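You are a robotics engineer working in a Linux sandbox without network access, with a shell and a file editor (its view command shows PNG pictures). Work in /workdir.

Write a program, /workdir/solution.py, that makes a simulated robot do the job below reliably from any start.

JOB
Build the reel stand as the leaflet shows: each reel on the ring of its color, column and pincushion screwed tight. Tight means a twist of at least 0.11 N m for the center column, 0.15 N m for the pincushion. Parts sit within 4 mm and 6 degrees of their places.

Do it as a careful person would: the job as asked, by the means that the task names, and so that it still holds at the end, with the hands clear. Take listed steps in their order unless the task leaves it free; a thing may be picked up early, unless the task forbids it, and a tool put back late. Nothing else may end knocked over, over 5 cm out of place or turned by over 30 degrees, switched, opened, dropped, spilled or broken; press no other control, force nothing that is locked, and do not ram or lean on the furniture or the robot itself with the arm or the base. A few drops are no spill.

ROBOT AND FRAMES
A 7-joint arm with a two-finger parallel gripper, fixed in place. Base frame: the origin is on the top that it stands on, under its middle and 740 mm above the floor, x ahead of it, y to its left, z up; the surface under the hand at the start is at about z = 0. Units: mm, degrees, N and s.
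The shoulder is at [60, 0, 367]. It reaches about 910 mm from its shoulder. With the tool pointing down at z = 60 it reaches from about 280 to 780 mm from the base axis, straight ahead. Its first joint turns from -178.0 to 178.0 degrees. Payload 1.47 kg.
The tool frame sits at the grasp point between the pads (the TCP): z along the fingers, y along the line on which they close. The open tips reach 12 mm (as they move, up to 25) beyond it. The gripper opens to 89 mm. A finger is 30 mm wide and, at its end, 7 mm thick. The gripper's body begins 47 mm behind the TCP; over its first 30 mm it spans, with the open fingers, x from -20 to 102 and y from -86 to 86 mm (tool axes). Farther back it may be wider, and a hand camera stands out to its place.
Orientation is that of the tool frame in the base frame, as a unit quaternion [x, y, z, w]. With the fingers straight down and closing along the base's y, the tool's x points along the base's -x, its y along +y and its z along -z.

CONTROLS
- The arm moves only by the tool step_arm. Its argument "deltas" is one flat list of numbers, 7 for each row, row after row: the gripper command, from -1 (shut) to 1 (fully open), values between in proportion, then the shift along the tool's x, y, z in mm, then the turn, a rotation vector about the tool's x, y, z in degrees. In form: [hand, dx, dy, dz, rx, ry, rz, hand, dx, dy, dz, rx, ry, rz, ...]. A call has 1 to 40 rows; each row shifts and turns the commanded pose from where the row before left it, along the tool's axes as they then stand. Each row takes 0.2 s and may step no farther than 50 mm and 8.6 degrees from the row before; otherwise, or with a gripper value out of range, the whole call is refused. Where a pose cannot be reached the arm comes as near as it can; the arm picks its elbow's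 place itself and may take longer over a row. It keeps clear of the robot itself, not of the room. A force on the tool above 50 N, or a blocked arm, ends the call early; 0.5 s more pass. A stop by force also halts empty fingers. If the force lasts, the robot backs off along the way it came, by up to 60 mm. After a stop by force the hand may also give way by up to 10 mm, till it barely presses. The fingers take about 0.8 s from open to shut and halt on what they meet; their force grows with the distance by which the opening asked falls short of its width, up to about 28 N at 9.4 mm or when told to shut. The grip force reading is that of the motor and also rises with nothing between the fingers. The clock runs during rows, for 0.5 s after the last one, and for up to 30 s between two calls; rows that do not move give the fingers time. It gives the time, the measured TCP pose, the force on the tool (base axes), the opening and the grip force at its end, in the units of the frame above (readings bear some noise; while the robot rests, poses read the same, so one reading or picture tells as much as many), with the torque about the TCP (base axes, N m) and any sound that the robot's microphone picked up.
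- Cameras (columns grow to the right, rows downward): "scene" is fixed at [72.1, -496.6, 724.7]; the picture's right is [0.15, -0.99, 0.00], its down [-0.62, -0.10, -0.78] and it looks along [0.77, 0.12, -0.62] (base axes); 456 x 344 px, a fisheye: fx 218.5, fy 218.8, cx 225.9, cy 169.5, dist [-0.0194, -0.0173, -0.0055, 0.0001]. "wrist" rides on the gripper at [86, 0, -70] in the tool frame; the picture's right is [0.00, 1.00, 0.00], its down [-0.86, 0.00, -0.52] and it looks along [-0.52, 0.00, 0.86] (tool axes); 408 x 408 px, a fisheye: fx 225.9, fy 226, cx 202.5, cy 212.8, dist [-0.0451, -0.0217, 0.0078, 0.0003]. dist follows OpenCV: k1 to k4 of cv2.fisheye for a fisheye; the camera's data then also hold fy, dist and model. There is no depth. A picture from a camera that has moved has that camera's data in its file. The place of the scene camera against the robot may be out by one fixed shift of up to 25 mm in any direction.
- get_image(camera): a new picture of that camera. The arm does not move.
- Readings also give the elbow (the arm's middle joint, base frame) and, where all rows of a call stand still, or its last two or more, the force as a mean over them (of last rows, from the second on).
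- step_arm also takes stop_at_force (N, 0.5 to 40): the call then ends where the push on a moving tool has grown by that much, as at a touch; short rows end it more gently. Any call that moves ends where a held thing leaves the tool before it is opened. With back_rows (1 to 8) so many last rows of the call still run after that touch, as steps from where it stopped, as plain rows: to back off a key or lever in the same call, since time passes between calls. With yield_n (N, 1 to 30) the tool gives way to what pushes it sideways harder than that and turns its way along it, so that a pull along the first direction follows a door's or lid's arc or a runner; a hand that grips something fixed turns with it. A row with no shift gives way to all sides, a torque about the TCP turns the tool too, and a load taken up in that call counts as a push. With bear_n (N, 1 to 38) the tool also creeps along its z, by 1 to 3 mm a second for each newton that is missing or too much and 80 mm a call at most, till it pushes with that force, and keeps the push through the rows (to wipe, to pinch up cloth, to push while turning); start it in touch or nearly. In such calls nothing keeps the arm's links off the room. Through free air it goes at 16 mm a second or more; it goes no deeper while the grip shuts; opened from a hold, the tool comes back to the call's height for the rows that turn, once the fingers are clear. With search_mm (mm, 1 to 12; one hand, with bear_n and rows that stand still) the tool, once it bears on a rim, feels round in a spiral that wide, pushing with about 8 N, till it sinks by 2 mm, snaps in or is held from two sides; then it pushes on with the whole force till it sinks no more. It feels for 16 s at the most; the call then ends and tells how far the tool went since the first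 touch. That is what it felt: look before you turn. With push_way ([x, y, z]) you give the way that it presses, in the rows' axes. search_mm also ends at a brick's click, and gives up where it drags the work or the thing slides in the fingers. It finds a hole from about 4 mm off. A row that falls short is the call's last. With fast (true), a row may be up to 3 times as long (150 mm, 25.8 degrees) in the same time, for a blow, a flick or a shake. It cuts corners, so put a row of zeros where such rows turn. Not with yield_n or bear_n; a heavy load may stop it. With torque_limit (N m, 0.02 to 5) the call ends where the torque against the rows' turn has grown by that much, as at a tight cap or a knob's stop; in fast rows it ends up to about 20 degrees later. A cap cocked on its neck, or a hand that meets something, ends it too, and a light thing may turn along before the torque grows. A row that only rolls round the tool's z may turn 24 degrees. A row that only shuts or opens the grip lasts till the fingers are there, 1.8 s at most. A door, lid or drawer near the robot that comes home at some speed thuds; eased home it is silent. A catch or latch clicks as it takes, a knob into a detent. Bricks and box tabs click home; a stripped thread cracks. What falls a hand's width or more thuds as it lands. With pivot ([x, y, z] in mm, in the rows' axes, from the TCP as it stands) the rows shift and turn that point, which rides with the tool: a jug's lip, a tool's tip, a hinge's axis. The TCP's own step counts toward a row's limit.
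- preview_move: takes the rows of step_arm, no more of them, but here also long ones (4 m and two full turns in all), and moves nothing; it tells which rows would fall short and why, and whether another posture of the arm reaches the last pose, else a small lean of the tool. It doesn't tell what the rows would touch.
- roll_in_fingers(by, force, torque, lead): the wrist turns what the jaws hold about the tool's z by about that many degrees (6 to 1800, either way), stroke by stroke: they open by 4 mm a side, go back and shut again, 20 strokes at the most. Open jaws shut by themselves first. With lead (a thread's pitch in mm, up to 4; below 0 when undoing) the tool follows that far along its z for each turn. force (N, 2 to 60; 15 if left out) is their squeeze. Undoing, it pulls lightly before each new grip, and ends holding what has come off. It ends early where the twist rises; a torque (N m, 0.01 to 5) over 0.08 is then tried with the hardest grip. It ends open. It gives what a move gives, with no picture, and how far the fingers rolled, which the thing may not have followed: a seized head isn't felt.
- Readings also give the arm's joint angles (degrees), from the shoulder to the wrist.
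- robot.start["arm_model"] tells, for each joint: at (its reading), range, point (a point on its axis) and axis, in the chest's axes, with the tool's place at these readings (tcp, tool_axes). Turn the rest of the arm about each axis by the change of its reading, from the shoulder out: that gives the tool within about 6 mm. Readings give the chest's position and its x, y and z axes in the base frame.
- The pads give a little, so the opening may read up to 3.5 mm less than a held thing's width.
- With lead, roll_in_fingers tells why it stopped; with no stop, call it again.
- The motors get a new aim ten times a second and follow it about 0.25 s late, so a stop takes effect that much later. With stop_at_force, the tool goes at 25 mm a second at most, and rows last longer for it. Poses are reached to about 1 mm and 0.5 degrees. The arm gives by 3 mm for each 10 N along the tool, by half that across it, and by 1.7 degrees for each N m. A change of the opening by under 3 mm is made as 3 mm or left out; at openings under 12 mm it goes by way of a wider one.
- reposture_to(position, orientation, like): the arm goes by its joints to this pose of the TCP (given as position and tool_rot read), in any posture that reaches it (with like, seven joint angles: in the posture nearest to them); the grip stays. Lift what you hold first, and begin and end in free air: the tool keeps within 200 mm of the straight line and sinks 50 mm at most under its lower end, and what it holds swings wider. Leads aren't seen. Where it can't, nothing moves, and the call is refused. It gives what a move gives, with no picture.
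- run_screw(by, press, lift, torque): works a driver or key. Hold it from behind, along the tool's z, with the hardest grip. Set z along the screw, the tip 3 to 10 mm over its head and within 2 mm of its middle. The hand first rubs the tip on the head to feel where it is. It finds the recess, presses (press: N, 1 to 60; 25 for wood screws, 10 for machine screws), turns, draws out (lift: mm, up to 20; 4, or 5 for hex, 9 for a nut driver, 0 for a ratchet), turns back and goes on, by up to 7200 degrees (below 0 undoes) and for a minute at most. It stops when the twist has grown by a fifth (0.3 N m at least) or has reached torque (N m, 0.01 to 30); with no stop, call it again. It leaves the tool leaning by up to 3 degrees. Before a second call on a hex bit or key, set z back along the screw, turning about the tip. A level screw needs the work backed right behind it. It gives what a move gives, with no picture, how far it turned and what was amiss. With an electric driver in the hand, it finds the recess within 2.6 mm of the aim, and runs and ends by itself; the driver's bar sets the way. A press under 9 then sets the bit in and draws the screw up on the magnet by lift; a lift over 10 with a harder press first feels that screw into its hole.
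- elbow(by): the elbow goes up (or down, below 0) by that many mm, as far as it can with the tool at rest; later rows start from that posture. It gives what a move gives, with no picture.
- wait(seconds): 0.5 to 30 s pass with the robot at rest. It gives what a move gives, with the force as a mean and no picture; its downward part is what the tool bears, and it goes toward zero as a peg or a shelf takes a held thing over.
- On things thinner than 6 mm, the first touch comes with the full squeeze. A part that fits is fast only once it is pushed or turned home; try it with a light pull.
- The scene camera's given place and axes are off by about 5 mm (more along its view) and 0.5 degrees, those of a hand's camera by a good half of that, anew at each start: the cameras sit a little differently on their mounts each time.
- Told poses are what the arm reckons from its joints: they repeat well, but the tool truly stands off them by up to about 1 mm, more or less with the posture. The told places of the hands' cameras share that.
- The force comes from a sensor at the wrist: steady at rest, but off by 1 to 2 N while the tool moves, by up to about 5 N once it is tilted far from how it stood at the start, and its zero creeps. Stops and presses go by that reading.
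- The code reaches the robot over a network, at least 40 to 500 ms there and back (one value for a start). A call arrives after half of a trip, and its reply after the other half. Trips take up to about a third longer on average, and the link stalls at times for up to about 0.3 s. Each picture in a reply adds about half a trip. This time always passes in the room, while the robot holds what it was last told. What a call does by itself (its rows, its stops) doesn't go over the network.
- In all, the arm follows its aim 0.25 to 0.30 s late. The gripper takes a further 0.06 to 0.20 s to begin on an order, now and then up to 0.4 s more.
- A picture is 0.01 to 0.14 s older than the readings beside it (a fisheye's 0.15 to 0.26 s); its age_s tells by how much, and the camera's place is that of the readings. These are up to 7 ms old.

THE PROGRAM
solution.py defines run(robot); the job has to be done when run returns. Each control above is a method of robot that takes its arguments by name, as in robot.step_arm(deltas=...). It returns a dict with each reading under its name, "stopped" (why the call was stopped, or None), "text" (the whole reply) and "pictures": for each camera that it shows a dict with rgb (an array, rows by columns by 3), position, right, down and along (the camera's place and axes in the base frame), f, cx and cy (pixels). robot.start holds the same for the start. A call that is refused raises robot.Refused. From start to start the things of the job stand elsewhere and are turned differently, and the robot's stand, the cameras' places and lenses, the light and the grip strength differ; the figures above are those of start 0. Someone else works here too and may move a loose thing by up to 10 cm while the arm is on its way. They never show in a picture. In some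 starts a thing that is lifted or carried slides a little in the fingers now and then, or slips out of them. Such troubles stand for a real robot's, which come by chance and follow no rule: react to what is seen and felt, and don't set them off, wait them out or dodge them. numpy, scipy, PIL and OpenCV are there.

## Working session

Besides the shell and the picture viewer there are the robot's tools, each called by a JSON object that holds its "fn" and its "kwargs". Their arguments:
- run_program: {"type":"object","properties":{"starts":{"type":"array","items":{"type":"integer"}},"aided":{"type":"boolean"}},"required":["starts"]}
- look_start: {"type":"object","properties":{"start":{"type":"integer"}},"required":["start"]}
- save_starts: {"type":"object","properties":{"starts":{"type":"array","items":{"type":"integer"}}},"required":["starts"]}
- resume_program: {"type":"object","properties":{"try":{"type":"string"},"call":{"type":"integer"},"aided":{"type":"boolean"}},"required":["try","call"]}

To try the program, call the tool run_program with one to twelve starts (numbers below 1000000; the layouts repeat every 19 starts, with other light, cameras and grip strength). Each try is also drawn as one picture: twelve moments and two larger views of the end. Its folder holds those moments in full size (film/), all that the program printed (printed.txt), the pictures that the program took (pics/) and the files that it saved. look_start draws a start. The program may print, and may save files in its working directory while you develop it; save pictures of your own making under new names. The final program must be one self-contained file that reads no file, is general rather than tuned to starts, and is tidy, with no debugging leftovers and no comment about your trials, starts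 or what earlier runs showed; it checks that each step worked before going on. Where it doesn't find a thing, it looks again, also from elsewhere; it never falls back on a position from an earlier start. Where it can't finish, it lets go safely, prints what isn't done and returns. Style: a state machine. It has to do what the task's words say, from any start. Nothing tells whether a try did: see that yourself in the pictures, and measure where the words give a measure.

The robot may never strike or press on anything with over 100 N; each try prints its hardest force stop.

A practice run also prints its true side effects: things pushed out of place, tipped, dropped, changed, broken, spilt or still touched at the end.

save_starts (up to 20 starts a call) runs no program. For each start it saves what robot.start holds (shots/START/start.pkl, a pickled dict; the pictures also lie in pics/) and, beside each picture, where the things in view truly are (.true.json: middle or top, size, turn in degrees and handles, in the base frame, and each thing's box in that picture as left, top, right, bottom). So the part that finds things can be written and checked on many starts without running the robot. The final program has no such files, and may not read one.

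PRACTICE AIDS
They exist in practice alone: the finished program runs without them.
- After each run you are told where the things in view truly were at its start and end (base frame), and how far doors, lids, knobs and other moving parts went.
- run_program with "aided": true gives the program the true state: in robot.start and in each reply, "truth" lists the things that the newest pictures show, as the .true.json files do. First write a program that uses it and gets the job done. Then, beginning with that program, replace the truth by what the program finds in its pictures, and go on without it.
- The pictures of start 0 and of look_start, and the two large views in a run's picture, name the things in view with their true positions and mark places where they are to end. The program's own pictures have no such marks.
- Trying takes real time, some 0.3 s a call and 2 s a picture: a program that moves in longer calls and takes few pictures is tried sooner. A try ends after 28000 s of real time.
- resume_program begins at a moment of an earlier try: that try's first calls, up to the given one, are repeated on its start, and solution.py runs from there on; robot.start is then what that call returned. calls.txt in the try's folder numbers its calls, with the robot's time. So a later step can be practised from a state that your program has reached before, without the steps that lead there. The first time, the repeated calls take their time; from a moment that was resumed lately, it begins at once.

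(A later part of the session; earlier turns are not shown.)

```bash
cd /workdir; ls; ls runs | tail -5; cat runs/017_start35/log.txt | head -200
```

```text
build.sh
dev
mont.py
pics
runs
shots
solution.py
src
start0
tmp
013_start57
014_start2
015_start2
016_start0
017_start35
[0 0s] find_foot centre column
   find foot [(0.93, [280, 284, 13], 0), (0.36, [245, 372, 13], 0)]
[12 14s] measure_foot centre column
  mount [-0.58, 3.81, 1.77, -0.02, 0.33, -0.0] 9 T[-0.1  0.4 -0.4] tilt 0/0 [(array([472.1,  50.9,   0. ]), 359)]
[32 39s] survey centre column
   find pincushion [(0.88, [244, 109, 31], 0)]
   find top plate [(0.88, [293, -3, 26], 0)]
   find green reel [(0.78, [210, 386, 16], 90), (0.4, [322, 273, 49], 0), (0.4, [210, 385, 49], 0)]
   find red reel [(0.91, [232, 499, 31], 0)]
   find blue reel [(0.82, [257, 640, 23], 0)]
   find rod [(0.64, [330, 510, 51], 0), (0.63, [330, 460, 51], 0), (0.56, [330, 560, 51], 0)]
   find centre column [(0.77, [377, -8, 21], 90)]
   find thimble [(0.68, [219, 45, 19], 0)]
  loose [('pinc', [244, 109, 31], 0), ('top ', [293, -3, 26], 0), ('gree', [210, 386, 16], 90), ('red ', [232, 499, 31], 0), ('blue', [257, 640, 23], 0), ('rod', [330, 510, 51], 0), ('rod', [330, 460, 51], 0), ('rod', [330, 560, 51], 0), ('cent', [377, -8, 21], 90), ('thim', [219, 45, 19], 0)]
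[53 67s] begin_step centre column
[53 67s] locate centre column
   match refit_loose top plate 0.92
   match refit_loose thimble 0.58
   find centre column [(0.78, [377, -7, 20], 91)]
[64 89s] pick centre column
  part [377.1  -7.5  20.4] T[ 0.1 -0.5 -0.6] tilt 91/90
   match pick centre column 0.82
  held [18.1  0.  15.2] 75.00 w 25.80 purpose 2 [ 11.  13. -10. 153. -49.  22. -74.]
[75 107s] set_down centre column
  inhand [ 1.7  0.1 -2.6] [-0.   2.9  0.1] m 0.83 T[-0.3  2.   2.2] tilt 88/90
  inhand [0.  0.1 0.1] [-0.  -0.1 -0. ] m 0.81 T[0.  1.8 1.4] tilt 88/89
   stop step_arm stopped in row 18: the force on the tool changed by as much as was ask [ 389.3 -272.8   33. ] [ 0.3 -0.1  0.1] [-0.01, 0.0, 0.01] 25.80
  letgo [ 396.7 -301.5   14.7] [  -8.   34.  -28.  139.  -31.    4. -113.]
[89 126s] locate centre column
   find centre column [(0.81, [377, -264, 13], 91)]
[101 140s] pick centre column
  part [ 377.  -263.7   13. ] T[ 1.  -0.7  0. ] tilt 91/90
   REFUSED reposture_to it found no way there; nothing moved
   match pick centre column 0.70
  held [-6.5  0.  16.6] 44.90 w 25.80 purpose 1 [ 27.  56. -40. 158.  17. -42.  60.]
[116 167s] set_down centre column
  inhand [-1.7  0.   1.5] [-0.  -0.1  0.2] m 0.68 T[ 0.3 -0.4 -2.4] tilt 91/90
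## centre column: no clear way for the arm
[118 168s] recover centre column
[120 171s] set_down centre column
  inhand [-0.2 -0.  -0.4] [ 0.  -2.8  0.4] m 0.73 T[ 0.3 -0.1 -2.1] tilt 88/90
  inhand [0.1 0.  0. ] [ 0.   0.1 -0.3] m 0.58 T[-1.7 -0.1 -1.5] tilt 0/2
   stop step_arm stopped in row 19: the force on the tool changed by as much as was ask [ 398.3 -262.    52. ] [0.3 0.1 0.6] [0.0, 0.01, 0.01] 25.80
  letgo [ 380.3 -259.7   -0.5] [-27.  50.  -4.  95. -12.  76. -15.]
[136 197s] locate centre column
   find centre column [(0.86, [384, -259, 45], 0), (0.23, [402, -232, 14], 91), (0.17, [429, -201, 22], 92)]
[148 212s] pick centre column
  part [ 383.9 -259.5   45. ] T[-0.1  0.5 -0. ] tilt 0/0
   match pick centre column 0.88
  held [-0.   0.   6.6] 0.10 w 25.80 purpose 0 [-38.  19.  -1. 140.   0.  21. -74.]
[159 232s] insert centre column
  inhand [-0.   0.   1.5] [-0.  -0.3 -0. ] m 0.77 T[-0.3  0.3 -1.8] tilt 0/0
  stand [0.1 0.1] 0.10 m 1.06 True T[-0.1  0.5 -0.4] tilt 0/0
  inhand [ 0.  0. -0.] [-0.  -0.2 -0. ] m 0.73 T[-0.1  0.3 -1.4] tilt 0/0
  stand [-0.  -0.1] -0.00 m 1.04 True T[-0.1  0.3 -0.4] tilt 0/0
   stop step_arm stopped in row 12: the force on the tool changed by as much as was ask [279.7 280.2  81.4] [ 0.   1.2 -1.6] [-0.03, 0.0, 0.03] 25.80
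[171 251s] screw centre column
    fingers rolled: 120.0
    fingers rolled: 900.0
   stop roll_in_fingers the twist at the wrist rose to the torque asked for [279.4 280.4  78.9] [0.3 0.3 0.2] [-0.03, 0.05, 0.0] 38.40
    fingers rolled: 41.0
[183 343s] tighten centre column
  letgo  [ 53.  14.  -1. 152.   0.  14.  59.]
[195 358s] check centre column
  stand [ 0.1 -0.3] -0.10 m 1.08 True T[ 0.1  0.  -0.4] tilt 0/0
   match check centre column 0.84
## centre column: in place, 1.4 mm and 0.5 degrees off, tightened with 0.31 N m
[204 368s] begin_step rod for the green reel
[204 368s] locate rod for the green reel
   match refit_loose red reel 0.90
   match refit_loose rod 0.71
   match refit_loose rod 0.67
   find rod [(0.72, [330, 460, 51], 0)]
[214 381s] pick rod for the green reel
  part [329.6 460.2  51. ] T[-0.4  0.2 -1. ] tilt 0/0
   match pick rod 0.65
  held [-0.1  0.  36.3] 0.20 w 6.10 purpose 0 [ 57.  30.   3. 114.  -2.  37. -72.]
[225 398s] insert rod for the green reel
  inhand [-1.5  0.   1.6] [ 0.   0.1 -0. ] m 0.60 T[-1.6 -0.5 -1.6] tilt 0/0
  stand [-0.4 -0.1] -0.00 m 1.04 True T[-0.3 -0.  -0.4] tilt 0/0
  inhand [-0. -0. -0.] [ 0. -0. -0.] m 0.51 T[-1.8  0.2 -2.3] tilt 0/0
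  stand [0.1 0.3] -0.00 m 1.05 True T[-0.2  0.3 -0.4] tilt 0/0
   stop step_arm stopped in row 10: the force on the tool changed by as much as was ask [322.9 280.8 105.2] [-0.1  0.4  0.7] [-0.06, 0.01, -0.01] 6.10
  inhand [-0.  -0.  -0.1] [ 0. -0. -0.] m 0.51 T[-2.2  0.4 -2.3] tilt 0/0
  stand [-0.2 -0. ] 0.10 m 1.05 True T[-0.4  0.2 -0.4] tilt 0/0
   stop step_arm stopped in row 10: the force on the tool changed by as much as was ask [322.3 280.2 105.3] [0.  0.5 0.5] [-0.05, 0.0, -0.01] 6.10
  inhand [-1.6 -0.   2.8] [ 0.  0. -0.] m 0.46 T[-3.5 -0.6 -5. ] tilt 0/0
  stand [-0.1 -0.1] -0.10 m 1.04 True T[-0.4  0.1 -0.4] tilt 0/0
  inhand [ 0.  -0.  -1.5] [ 0.   0.1 -0. ] m 0.52 T[-3.7 -0.8 -3.4] tilt 0/0
  stand [ 0.  -0.1] 0.00 m 1.04 True T[-0.4 -0.  -0.4] tilt 0/0
   stop step_arm stopped in row 10: the force on the tool changed by as much as was ask [325.6 281.  105.1] [0.3 0.6 0.4] [-0.05, 0.02, 0.01] 6.10
  inhand [-0.  -0.  -0.1] [ 0.   0.1 -0. ] m 0.52 T[-4.  -0.9 -3.3] tilt 0/0
  stand [-0.   0.1] -0.00 m 1.04 True T[-0.4  0.1 -0.4] tilt 0/0
  inhand [-0.  -0.   0.1] [ 0. -0. -0.] m 0.55 T[-3.8 -0.6 -3.4] tilt 0/0
  stand [ 0.3 -0.1] 0.00 m 1.05 True T[-0.2  0.1 -0.4] tilt 0/0
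   stop step_arm stopped in row 10: the force on the tool changed by as much as was ask [322.6 282.3 105.3] [-0.1  0.6  0.5] [-0.05, 0.03, 0.0] 6.10
  inhand [-1.5 -0.   1.5] [-0.  0.  0.] m 0.55 T[-4.9 -0.3 -4.9] tilt 0/1
  stand [0.  0.1] 0.00 m 1.04 True T[-0.1  0.2 -0.4] tilt 0/0
  inhand [0.  0.  0.1] [-0.   0.1  0. ] m 0.55 T[-5.3 -0.5 -4.9] tilt 0/1
  stand [-0.1 -0.2] -0.10 m 1.05 True T[-0.3 -0.  -0.4] tilt 0/0
   stop step_arm stopped in row 11: the force on the tool changed by as much as was ask [326.6 279.  105.3] [0.4 0.5 0.6] [-0.04, 0.04, 0.0] 6.10
  inhand [-0.   0.  -0.1] [ 0.   0.1 -0. ] m 0.56 T[-4.8 -0.3 -4.6] tilt 0/1
  stand [-0.1  0.3] 0.00 m 1.04 True T[-0.3  0.2 -0.4] tilt 0/0
  inhand [ 0.  -0.   0.2] [ 0.  0. -0.] m 0.45 T[-4.8 -1.1 -4.6] tilt 0/1
  stand [ 0.1 -0.2] 0.10 m 1.04 True T[-0.2  0.  -0.4] tilt 0/0
   stop step_arm stopped in row 11: the force on the tool changed by as much as was ask [325.8 283.1 105.2] [0.1 0.6 0.6] [-0.1, 0.03, 0.0] 6.10
  inhand [ 0. -0.  0.] [ 0.   0.1 -0. ] m 0.51 T[-4.4 -1.  -5.3] tilt 0/1
  stand [0.  0.2] -0.10 m 1.04 True T[-0.2  0.2 -0.4] tilt 0/0
  inhand [-0.  -0.  -0.1] [ 0.   0.1 -0. ] m 0.54 T[-4.7 -1.2 -4.7] tilt 0/1
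  stand [-0.  -0.2] 0.00 m 1.05 True T[-0.2 -0.  -0.4] tilt 0/0
   stop step_arm stopped in row 10: the force on the tool changed by as much as was ask [324.9 279.8 105.2] [0.3 0.8 0.4] [-0.1, 0.04, 0.01] 6.10
  inhand [-0. -0. -0.] [ 0.   0.1 -0. ] m 0.54 T[-5.1 -0.3 -5.3] tilt 0/1
  stand [-0.1  0.2] 0.00 m 1.04 True T[-0.4  0.2 -0.4] tilt 0/0
  inhand [ 0. -0.  0.] [ 0.   0.1 -0. ] m 0.55 T[-4.4 -0.1 -4.5] tilt 0/1
  stand [-0.2 -0. ] -0.00 m 1.04 True T[-0.5  0.2 -0.4] tilt 0/0
   stop step_arm stopped in row 11: the force on the tool changed by as much as was ask [328.5 282.8 105.2] [0.4 0.4 0.9] [-0.07, 0.04, -0.01] 6.10
  inhand [-1.5 -0.   1.4] [ 0. -0. -0.] m 0.54 T[-6.6 -0.8 -6.1] tilt 0/2
  stand [ 0.2 -0.1] 0.00 m 1.04 True T[-0.3  0.  -0.4] tilt 0/0
  inhand [ 0. -0.  0.] [ 0.  0. -0.] m 0.55 T[-6.7 -1.  -6.2] tilt 0/2
  stand [-0.1  0. ] 0.00 m 1.02 True T[-0.4  0.  -0.4] tilt 0/0
   stop step_arm stopped in row 13: the force on the tool changed by as much as was ask [323.6 281.4 103.3] [-0.2  0.3  0.2] [-0.07, 0.05, 0.0] 6.10
  inhand [-1.6  0.   1.2] [-0.   0.1  0. ] m 0.52 T[-7.3 -1.2 -7.5] tilt 0/2
  stand [-0.  0.] 0.00 m 1.03 True T[-0.4  0.1 -0.4] tilt 0/0
  inhand [0. 0. 0.] [-0.   0.1  0. ] m 0.53 T[-7.3 -1.9 -7.6] tilt 0/2
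  stand [0.1 0.1] -0.10 m 1.04 True T[-0.3  0.2 -0.4] tilt 0/0
   stop step_arm stopped in row 12: the force on the tool changed by as much as was ask [331.7 280.2 105.3] [0.2 0.5 0.6] [-0.04, 0.0, 0.0] 6.10
  inhand [-1.5  0.   1.6] [-0.  -0.1  0. ] m 0.51 T[-9.6 -1.4 -8.9] tilt 0/2
  stand [ 0.2 -0. ] -0.00 m 1.04 True T[-0.2  0.1 -0.4] tilt 0/0
  inhand [-1.5 -0.1  1.3] [ 0.   0.1 -0. ] m 0.56 T[-10.9  -1.8  -9.9] tilt 0/2
  stand [-0.1  0.1] 0.10 m 1.04 True T[-0.3  0.3 -0.4] tilt 0/0
  inhand [-0.   0.  -0.1] [ 0.   0.1 -0. ] m 0.57 T[-10.6  -2.3 -10. ] tilt 0/2
  stand [ 0.2 -0.2] -0.00 m 1.05 True T[-0.1  0.  -0.4] tilt 0/0
   stop step_arm stopped in row 13: the force on the tool changed by as much as was ask [330.9 285.7 105.2] [0.2 0.3 0.7] [-0.03, 0.02, -0.01] 6.10
  inhand [-0.   0.1 -0.1] [-0. -0.  0.] m 0.55 T[-10.6  -1.9 -10.2] tilt 0/3
  stand [ 0.  -0.1] 0.00 m 1.05 True T[-0.1 -0.1 -0.4] tilt 0/0
  inhand [-0.  0. -0.] [-0.  0.  0.] m 0.56 T[-10.9  -2.3  -9.6] tilt 0/3
  stand [-0. -0.] -0.00 m 1.05 True T[-0.2 -0.1 -0.4] tilt 0/0
   stop step_arm stopped in row 13: the force on the tool changed by as much as was ask [330.4 279.5 105.2] [0.3 0.4 0.6] [-0.03, 0.01, 0.0] 6.10
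## rod for the green reel: it does not go on
[324 509s] recover rod for the green reel
[326 512s] insert rod for the green reel
  inhand [-0.1  0.  -0.2] [-0.   0.1  0. ] m 0.68 T[-10.5  -4.5  -9.4] tilt 0/3
  stand [0.2 0.1] 0.10 m 1.03 True T[ 0.1 -0.  -0.4] tilt 0/0
  inhand [-0.   0.  -0.1] [ 0.   0.1 -0. ] m 0.61 T[-10.4  -4.2  -9.7] tilt 0/3
  stand [0.5 0.1] 0.10 m 1.03 True T[ 0.6  0.1 -0.5] tilt 0/0
   stop step_arm stopped in row 13: the force on the tool changed by as much as was ask [330.9 285.2 105.1] [0.2 0.3 0.5] [-0.05, 0.05, 0.0] 6.10
  inhand [0.  0.  0.1] [-0.  -0.1  0. ] m 0.61 T[-10.5  -4.2  -9.5] tilt 0/3
  stand [ 0. -0.] 0.00 m 0.79 True T[ 0.6  0.1 -0.7] tilt 0/0
   stop step_arm stopped in row 13: the force on the tool changed by as much as was ask [328.6 284.6 105.6] [0.3 0.1 0.7] [-0.01, 0.05, 0.01] 6.10
  inhand [0.  0.  0.1] [ 0.  -0.1 -0. ] m 0.59 T[-9.7 -4.1 -9.9] tilt 0/3
  stand [0. 0.] -0.00 m 0.78 False T[ 0.6  0.1 -0.7] tilt 0/0
   find foot [(1.07, [280, 280, 13], 0), (0.37, [248, 371, 13], 0), (0.16, [205, 101, 13], 0)]
  stand [0. 0.] 0.00 m 0.00 False T[-2.4  9.1 -6.1] tilt 0/0
## rod for the green reel: the stand is not to be seen
[355 546s] recover rod for the green reel
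[357 552s] insert rod for the green reel
## rod for the green reel: the hand has no room at the stand
[357 552s] recover rod for the green reel
[359 554s] insert rod for the green reel
## rod for the green reel: the hand has no room at the stand
[359 554s] recover rod for the green reel
[361 557s] insert rod for the green reel
## rod for the green reel: the hand has no room at the stand
[361 557s] recover rod for the green reel
[363 559s] insert rod for the green reel
## rod for the green reel: the hand has no room at the stand
[363 559s] recover rod for the green reel
[365 562s] insert rod for the green reel
## rod for the green reel: the hand has no room at the stand
[365 562s] recover rod for the green reel
[367 564s] insert rod for the green reel
## rod for the green reel: the hand has no room at the stand
[367 564s] give_up rod for the green reel
## Not done: rod for the green reel, rod for the red reel, rod for the blue reel, green reel, red reel, blue reel, thimble, top plate, pincushion.
  inhand [-0.   0.  -0.2] [-0.   0.2  0. ] m 0.68 T[11.3 -0.3 -9. ] tilt 6/9
  inhand [ 0.  -0.1  0. ] [ 0.  -0.  -0.1] m 0.70 T[-10.5   4.1  -8.1] tilt 6/9
   stop step_arm stopped in row 3: the force on the tool changed by as much as was aske [ 436.3 -285.1   78.1] [0.2 0.4 0.5] [-0.03, 0.04, 0.01] 5.70
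[381 588s] park 
cpu 31
```

```bash
cd /workdir; wc -l src/*.py dev/*.py; cat src/a_head.py src/b_arm.py src/c_view.py
```

```text
   102 src/a_head.py
   120 src/b_arm.py
   116 src/c_view.py
   187 src/d_shape.py
    53 src/e_parts.py
   138 src/f_find.py
   255 src/g_room.py
   487 src/h_job.py
    27 dev/cam0.py
    58 dev/collect.py
    57 dev/data.py
    41 dev/hand0.py
    74 dev/hook.py
    40 dev/kin0.py
    40 dev/lib0.py
    16 dev/mont.py
    36 dev/replay.py
  1847 total
"""Builds the reel stand with a 7-joint arm and its wrist camera.

The program is a state machine (class Job). Each round it looks at the stand, takes the first
step of the leaflet that is not done, finds and fetches that part, fits it, and checks the result.
Parts are found by fitting their outlines to pictures from several sides.
Units are mm, degrees, N and N m; the table top is z = 0.
"""
import cv2
import numpy as np
from scipy.optimize import least_squares
from scipy.spatial.transform import Rotation

UP = np.array([0.0, 0.0, 1.0])
CAMERA = np.array([86.0, 0.0, -70.0])       # wrist camera in the tool frame
CAMERA_FRAME = np.array([[0, 1, 0], [-0.857, 0, -0.515], [-0.515, 0, 0.857]]).T
SIGHT = np.array([-0.47, 0.0, 0.883])       # its clearest line of sight, tool frame
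SHOULDER = np.array([60.0, 0.0, 367.0])
FOLDED = 176.0                              # the elbow is not bent further than this
OPEN = 88.8                                 # widest opening of the fingers
CRUISE = 105.0                              # hand and load travel above this height
HIGH = 285.0                                # above all that stands on the table


class Trouble(Exception):
    """A step did not work out and may be tried again."""


# ---------------------------------------------------------------- geometry

def length(v):
    return np.linalg.norm(v, axis=-1)


def unit(v):
    v = np.asarray(v, float)
    return v / (length(v)[..., None] + 1e-12)


def heading(degrees):
    a = np.radians(degrees)
    return np.stack([np.cos(a), np.sin(a), 0 * a], -1)


def bearing(v):
    return np.degrees(np.arctan2(v[..., 1], v[..., 0]))


def angle(a, b):
    return np.degrees(np.arccos(np.clip((unit(a) * unit(b)).sum(-1), -1, 1)))


def turn(vector):
    """Rotation matrix of a rotation vector in degrees."""
    return Rotation.from_rotvec(vector, degrees=True).as_matrix()


def turn_between(a, b):
    """Rotation vector, in the axes of a, that takes frame a to frame b."""
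    return Rotation.from_matrix(np.swapaxes(a, -1, -2) @ b).as_rotvec(degrees=True)


def tipped(axis):
    """The least rotation that takes the vertical to this axis."""
    return turn(unit(np.cross(UP, axis) + [1e-9, 0, 0]) * angle(UP, axis)[..., None])


def tool_frame(yaw, lean):
    """Fingers down with the camera toward yaw, then leaned so that the camera rises."""
    return turn(np.multiply.outer(yaw, UP)) @ np.diag([1.0, -1, -1]) @ turn(np.multiply.outer(lean, [0, 1.0, 0]))


def combos(*axes):
    """All combinations of the given values, one per row."""
    return np.stack(np.meshgrid(*axes, indexing="ij"), -1).reshape(-1, len(axes)).astype(float)


def tip_reach(opening):
    """How far the finger tips reach beyond the TCP."""
    return np.sqrt(55.0 ** 2 - (35.5 - (OPEN - opening) / 2) ** 2) - 30.0


def hand_blocks(opening):
    """The hand as boxes in the tool frame: low and high corner of each, the fingers first."""
    half, tip = opening / 2, tip_reach(opening)
    blocks = []
    for side in (-1, 1):
        for x, inner, outer, back, front in ((15, half, half + 7, tip - 14, tip),
                                             (15, half, half + 12, tip - 39, tip - 14),
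                                             (14, half + 1, half + 27, tip - 60, tip - 39),
                                             (19, 20, max(half + 42, 62), -90, tip - 60)):
            blocks.append(((-x, min(side * inner, side * outer), back), (x, max(side * inner, side * outer), front)))
    return np.array(blocks + [((-20, -50, -77), (20, 50, -47)), ((-38, -54, -190), (38, 54, -72)),
                              ((66, -20, -100), (104, 20, -58)), ((38, -9, -180), (96, 9, -100)),
                              ((-76, -24, -140), (-38, 24, -85))], float)


def block_points(block, spacing):
    """Points on the faces of a box."""
    points = combos(*(np.linspace(a, b, int((b - a) / spacing) + 2) for a, b in block.T))
    return points[((points == block[0]) | (points == block[1])).any(1)]


# ---------------------------------------------------------------- the arm

class Chain:
    """Kinematics of the arm, for many poses at once."""

    def __init__(self, model):
        points = np.array([*model["point"], model["tcp"]], float)
        axes, tool = unit(model["axis"]), np.array(model["tool_axes"], float).T
        for j, reading in enumerate(model["at"]):
            back = turn(-reading * axes[j])
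            points[j + 1:] = (points[j + 1:] - points[j]) @ back.T + points[j]
            axes[j + 1:], tool = axes[j + 1:] @ back.T, back @ tool
        self.points, self.axes = points + SHOULDER * UP, axes
        self.tool = Rotation.from_matrix(tool).as_matrix()
        self.low, self.high = np.array(model["range"], float).T + np.outer([1, -1], [8, 8, 8, 0, 8, 8, 8])

    def forward(self, joints):
        """Joint points (the TCP last), joint axes and tool frame."""
        frame, points, axes = np.eye(3)[None], [np.tile(self.points[0], (len(joints), 1))], []
        for j, axis in enumerate(self.axes):
            frame = frame @ turn(joints[:, j, None] * axis)
            axes.append(frame @ axis)
            points.append(points[-1] + frame @ (self.points[j + 1] - self.points[j]))
        return np.stack(points, 1), np.stack(axes, 1), frame @ self.tool

    def inverse(self, places, frames, joints=None):
        """Joint angles near the given ones, or else with the elbow up, and whether they reach the poses.
        Where the elbow would fold too far, it swings out to the side."""
        fresh = joints is None
        if fresh:
            joints = np.tile([0.0, 15, 0, 125, 0, 40, 0], (len(places), 1))
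            joints[:, 0] = bearing(places - 250 * frames[:, :, 2] - SHOULDER)
            joints[:, 6] = (joints[:, 0] - bearing(frames[:, :, 1]) + 90) % 360 - 180
        for remaining in range(28 if fresh else 14, 0, -1):
            points, axes, reached = self.forward(joints)
            fold = np.minimum(FOLDED - joints[:, 3:4], 0) * 0.5
            miss = np.hstack([(places - points[:, 7]) / 5, turn_between(np.eye(3), frames @ reached.swapaxes(1, 2)), fold])
            slope = np.concatenate([np.radians(np.cross(axes, points[:, 7:] - points[:, :7])) / 5, axes,
                                    0.5 * (fold[..., None] < 0) * np.eye(7)[:, 3:4]], 2)
            drift = (2 - joints) * [0, 0, 0.3, 0, 0.1, 0, 0] * (fresh and remaining > 16)
            rest = miss - (drift[:, None] @ slope)[:, 0]
            step = drift + (slope @ np.linalg.solve(slope.swapaxes(1, 2) @ slope + 1e-3 * np.eye(7), rest[..., None]))[..., 0]
            joints = np.clip(joints + step / np.maximum(1, abs(step).max(1, keepdims=True) / 20), self.low, self.high)
        return joints, (length(miss[:, :6]) < 0.3) & (joints[:, 3] < FOLDED + 3.5)


class Arm:
    """Moves the tool, and keeps track of the commanded pose that the rows build on."""

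    def __init__(self, robot):
        self.robot, self.chain, self.hand = robot, Chain(robot.start["arm_model"]), 1.0
        self.read(robot.start)

    def read(self, reply, aim=None):
        self.place, self.frame = np.array(reply["position"], float), Rotation.from_quat(reply["tool_rot"]).as_matrix()
        self.joints, self.width = np.array(reply["joint angles"], float), reply["width"]
        self.force, self.twist = np.array(reply["contact_force"], float), self.frame[:, 2] @ reply["wrist_torque"]
        self.stopped, self.aim = reply["stopped"], (self.place, self.frame)
        if aim is not None and not self.stopped and self.near(*aim):
            self.aim = (aim[0] + 0.3 * (self.place - aim[0]), aim[1] @ turn(0.3 * turn_between(aim[1], self.frame)))

    def near(self, place, frame):
        return length(place - self.place) < 2.5 and length(turn_between(frame, self.frame)) < 1.5

    def follow(self, poses, step=35.0, swing=8.0, **options):
        """Runs straight from pose to pose; true if nothing stopped the tool."""
        rows, (place, frame) = [], self.aim
        for goal, goal_frame in poses:
            spin = turn_between(frame, goal_frame)
            count = int(max(length(goal - place) / step, length(spin) / swing)) + 1
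            shift = (goal - place) / count
            for _ in range(count):
                row = [self.hand, *(shift @ frame), *(spin / count)]
                place, frame = place + shift, frame @ turn(spin / count)
                rows.append((row, (place, frame)))
        for first in range(0, len(rows), 40):
            batch = rows[first:first + 40]
            self.read(self.robot.step_arm(deltas=[float(x) for row, _ in batch for x in row], **options), batch[-1][1])
            if self.stopped or length(self.place - batch[-1][1][0]) > 25:
                return False
        return True

    def move(self, place, frame=None, step=35.0):
        """A straight move through free air."""
        frame = self.aim[1] if frame is None else frame
        for _ in range(3):
            self.follow([(place, frame)], step)
            if self.stopped:
                raise Trouble(f"the arm was stopped ({self.stopped})")
            if self.near(place, frame):
                return
        raise Trouble("the arm does not reach its goal")

    def feel(self, place, force=3.0, step=2.0, frame=None):
        """A slow straight move that ends at a touch; true if it touched."""
        return not self.follow([(place, self.aim[1] if frame is None else frame)], step, stop_at_force=force)

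    def swing(self, joints):
        """Goes to a posture with all joints turning evenly."""
        count = int((abs(joints - self.joints) / [45, 45, 45, 45, 90, 60, 150]).max()) + 1
        postures = np.linspace(self.joints, joints, count + 1)[1:]
        points, _, frames = self.chain.forward(postures)
        for posture, place, frame in zip(postures, points[:, 7], frames):
            try:
                self.read(self.robot.reposture_to(position=place.tolist(), like=posture.tolist(),
                                                  orientation=Rotation.from_matrix(frame).as_quat().tolist()), (place, frame))
            except self.robot.Refused:
                self.move(place, frame)
            if self.stopped:
                raise Trouble(f"the arm was stopped ({self.stopped})")

    def rest(self, rows=1):
        self.read(self.robot.step_arm(deltas=[self.hand, 0, 0, 0, 0, 0, 0] * rows), self.aim)

    def grip(self, opening):
        self.hand = float(np.clip(2 * opening / OPEN - 1, -1, 1))
        self.rest(1)
        self.rest(2)


# ---------------------------------------------------------------- pictures

RED, GREEN, BLUE, BRASS, BROWN, PALE, DARK, WHITE, TABLE = range(1, 10)


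def sample(image, pixels):
    """Values of an image at pixel positions of any array shape; zero outside it."""
    flat = pixels.reshape(-1, 2)
    padded = np.zeros((len(flat) // 1024 + 1, 1024, 2), np.float32)
    padded.reshape(-1, 2)[:len(flat)] = flat
    values = cv2.remap(image, padded, None, cv2.INTER_LINEAR)
    return values.reshape(-1, *image.shape[2:])[:len(flat)].reshape(pixels.shape[:-1] + image.shape[2:])


def blur(image, sigma):
    return cv2.GaussianBlur(image, (0, 0), sigma)


def ramp(value, zero, one):
    return np.clip((value - zero) / (one - zero), 0, 1)


class View:
    """One picture of the wrist camera: its geometry, its colour tones and its edges."""

    def __init__(self, picture, opening, mount):
        self.told = np.array(picture["position"], float)
        self.told_frame = Rotation.from_matrix(np.array([picture[k] for k in ("right", "down", "along")]).T).as_matrix()
        self.focal, self.middle = np.array([picture["f"], picture["fy"]]), np.array([picture["cx"], picture["cy"]])
        self.bend = [*picture["dist"][::-1], 1.0]
        self.rgb = picture["rgb"].astype(np.float32)
        self.remount(mount)
        self.usable = self.unblocked(opening, mount)
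        smooth = blur(self.rgb, 0.8)
        grey = smooth.mean(2, keepdims=True)
        smooth, level = grey + 2 * (smooth - grey), blur(grey, 3)[..., None] + 12
        self.slope_x, self.slope_y = (np.gradient(smooth, axis=k) / level for k in (1, 0))
        xx, yy, xy = ((a * b).mean(2) for a, b in ((self.slope_x,) * 2, (self.slope_y,) * 2, (self.slope_x, self.slope_y)))
        self.grain = np.dstack([xx - yy, 2 * xy]) * (self.usable / (xx + yy + 0.035 ** 2))[..., None]
        self.soft_grain, self.tones = blur(self.grain, 1.0), self.find_tones()

    def find_tones(self):
        """How well each pixel matches each tone, with the table top as the white balance."""
        logs = np.log(blur(self.rgb, 0.6) + 4)
        u, v, grey = logs[..., 0] - logs[..., 1] - 0.135, logs[..., 2] - logs[..., 1] + 0.24, np.exp(logs.mean(2))
        table = (np.hypot(u, v) < 0.1) & (self.usable > 0)
        if table.sum() > 3000:
            u, v = u - np.median(u[table]), v - np.median(v[table])
        red, brass = ramp(u + v / 2, 0.26, 0.42), ramp(-u - v, 0.05, 0.25) * ramp(u, -0.1, 0)
        glare = ramp(self.rgb[..., 0], 238, 250) * ramp(v, 0.19, 0.15)
        tones = {RED: red, GREEN: ramp(u, -0.1, -0.28) * ramp(v, 0.12, 0) * (1 - glare), BLUE: ramp(v - u / 2, 0.34, 0.46),
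                 BRASS: brass, BROWN: ramp(u, 0.01, 0.08) * (1 - red) * (1 - brass), DARK: ramp(grey / blur(grey, 4), 0.8, 0.5),
                 PALE: np.maximum(ramp(np.hypot(u - 0.07, (v + 0.1) / 1.6), 0.17, 0.09), glare),
                 TABLE: np.maximum(ramp(np.hypot(u, v / 1.4), 0.12, 0.08), glare),
                 WHITE: ramp(np.hypot(u + 0.1, v - 0.2), 0.15, 0.08) * ramp(grey, 50, 85) * (1 - glare)}
        return {tone: (match * self.usable).astype(np.float32) for tone, match in tones.items()}

    def remount(self, mount):
        """Corrects the told pose by the camera's shift and turn on its mount."""
        self.eye, self.frame = self.told + self.told_frame @ mount[:3], self.told_frame @ turn(mount[3:])

    def offsets(self):
        return (np.dstack(np.indices(self.rgb.shape[:2])[::-1]) - self.middle) / self.focal

    def unblocked(self, opening, mount):
        """Where the picture shows neither the hand nor the rim of the lens."""
        mask = (length(self.offsets()) < 1.02).astype(np.float32)
        for block in hand_blocks(opening)[:10]:
            rays = ((block_points(block, 10) - CAMERA) @ CAMERA_FRAME - mount[:3]) @ turn(mount[3:])
            cv2.fillConvexPoly(mask, cv2.convexHull(self.lens(rays).round().astype(np.int32)), 0.0)
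        return cv2.erode(mask, np.ones((5, 5)), borderValue=0)

    def cut_out(self, screens):
        """Makes the view blind where it shows one of these boxes."""
        offsets, thetas = self.offsets(), np.linspace(0, 1.4, 50)
        theta = np.interp(length(offsets), thetas * np.polyval(self.bend, thetas ** 2), thetas)[..., None]
        far = self.eye + 1500 * np.dstack([unit(offsets) * np.sin(theta), np.cos(theta)]) @ self.frame.T
        hidden = cv2.dilate(np.any([screen.hides(far, self.eye) for screen in screens], 0).astype(np.uint8), np.ones((3, 3)))
        for layer in (self.usable, self.grain, self.soft_grain, *self.tones.values()):
            layer[hidden > 0] = 0
        return self

    def pixels(self, points):
        return self.lens((points - self.eye) @ self.frame)

    def lens(self, rays):
        off = np.hypot(rays[..., 0], rays[..., 1]) + 1e-9
        theta = np.minimum(np.arctan2(off, rays[..., 2]), 1.4)
        return rays[..., :2] * (theta * np.polyval(self.bend, theta ** 2) / off)[..., None] * self.focal + self.middle

    def shows(self, points):
        return sample(self.usable, self.pixels(points)) > 0.9

    def trace(self, points, tangents):
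        """Pixels of points on a curve, and the curve's normals in the picture."""
        pixels = self.pixels(points)
        return pixels, unit(self.pixels(points + 0.1 * tangents) - pixels)[..., ::-1] * [1, -1]

    def pixel_rates(self, points):
        """How the pixels of these points move for a step along x, y and z."""
        return self.pixels(points[..., None, :] + 0.5 * np.eye(3)) - self.pixels(points[..., None, :] - 0.5 * np.eye(3))

    def nearest_edges(self, pixels, normals, reach):
        """Offsets along the normals to the edges near these pixels, and a weight for each."""
        steps = np.arange(-reach - 2, reach + 2.1, 0.5)
        spots = pixels[:, None] + steps[:, None] * normals[:, None]
        sx, sy, nx, ny = sample(self.slope_x, spots), sample(self.slope_y, spots), *normals.T[:, :, None, None]
        across, along = length(sx * nx + sy * ny), length(sx * ny - sy * nx)
        strength = np.maximum(across - 0.7 * along, 0) * sample(self.usable, spots)
        crest = (across >= np.roll(across, 1, 1)) & (across >= np.roll(across, -1, 1)) & (abs(steps) <= reach)
        best = (crest * np.sqrt(strength) * np.exp(-(steps / reach) ** 2)).argmax(1)[:, None]
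        peak = np.take_along_axis(strength * crest, best, 1)
        hump = np.maximum(strength - 0.6 * peak, 0) * (abs(steps - steps[best]) < 1.6) + 1e-9
        return (hump * steps).sum(1) / hump.sum(1), peak[:, 0] ** 2 / (peak[:, 0] ** 2 + 0.07 ** 2)
```

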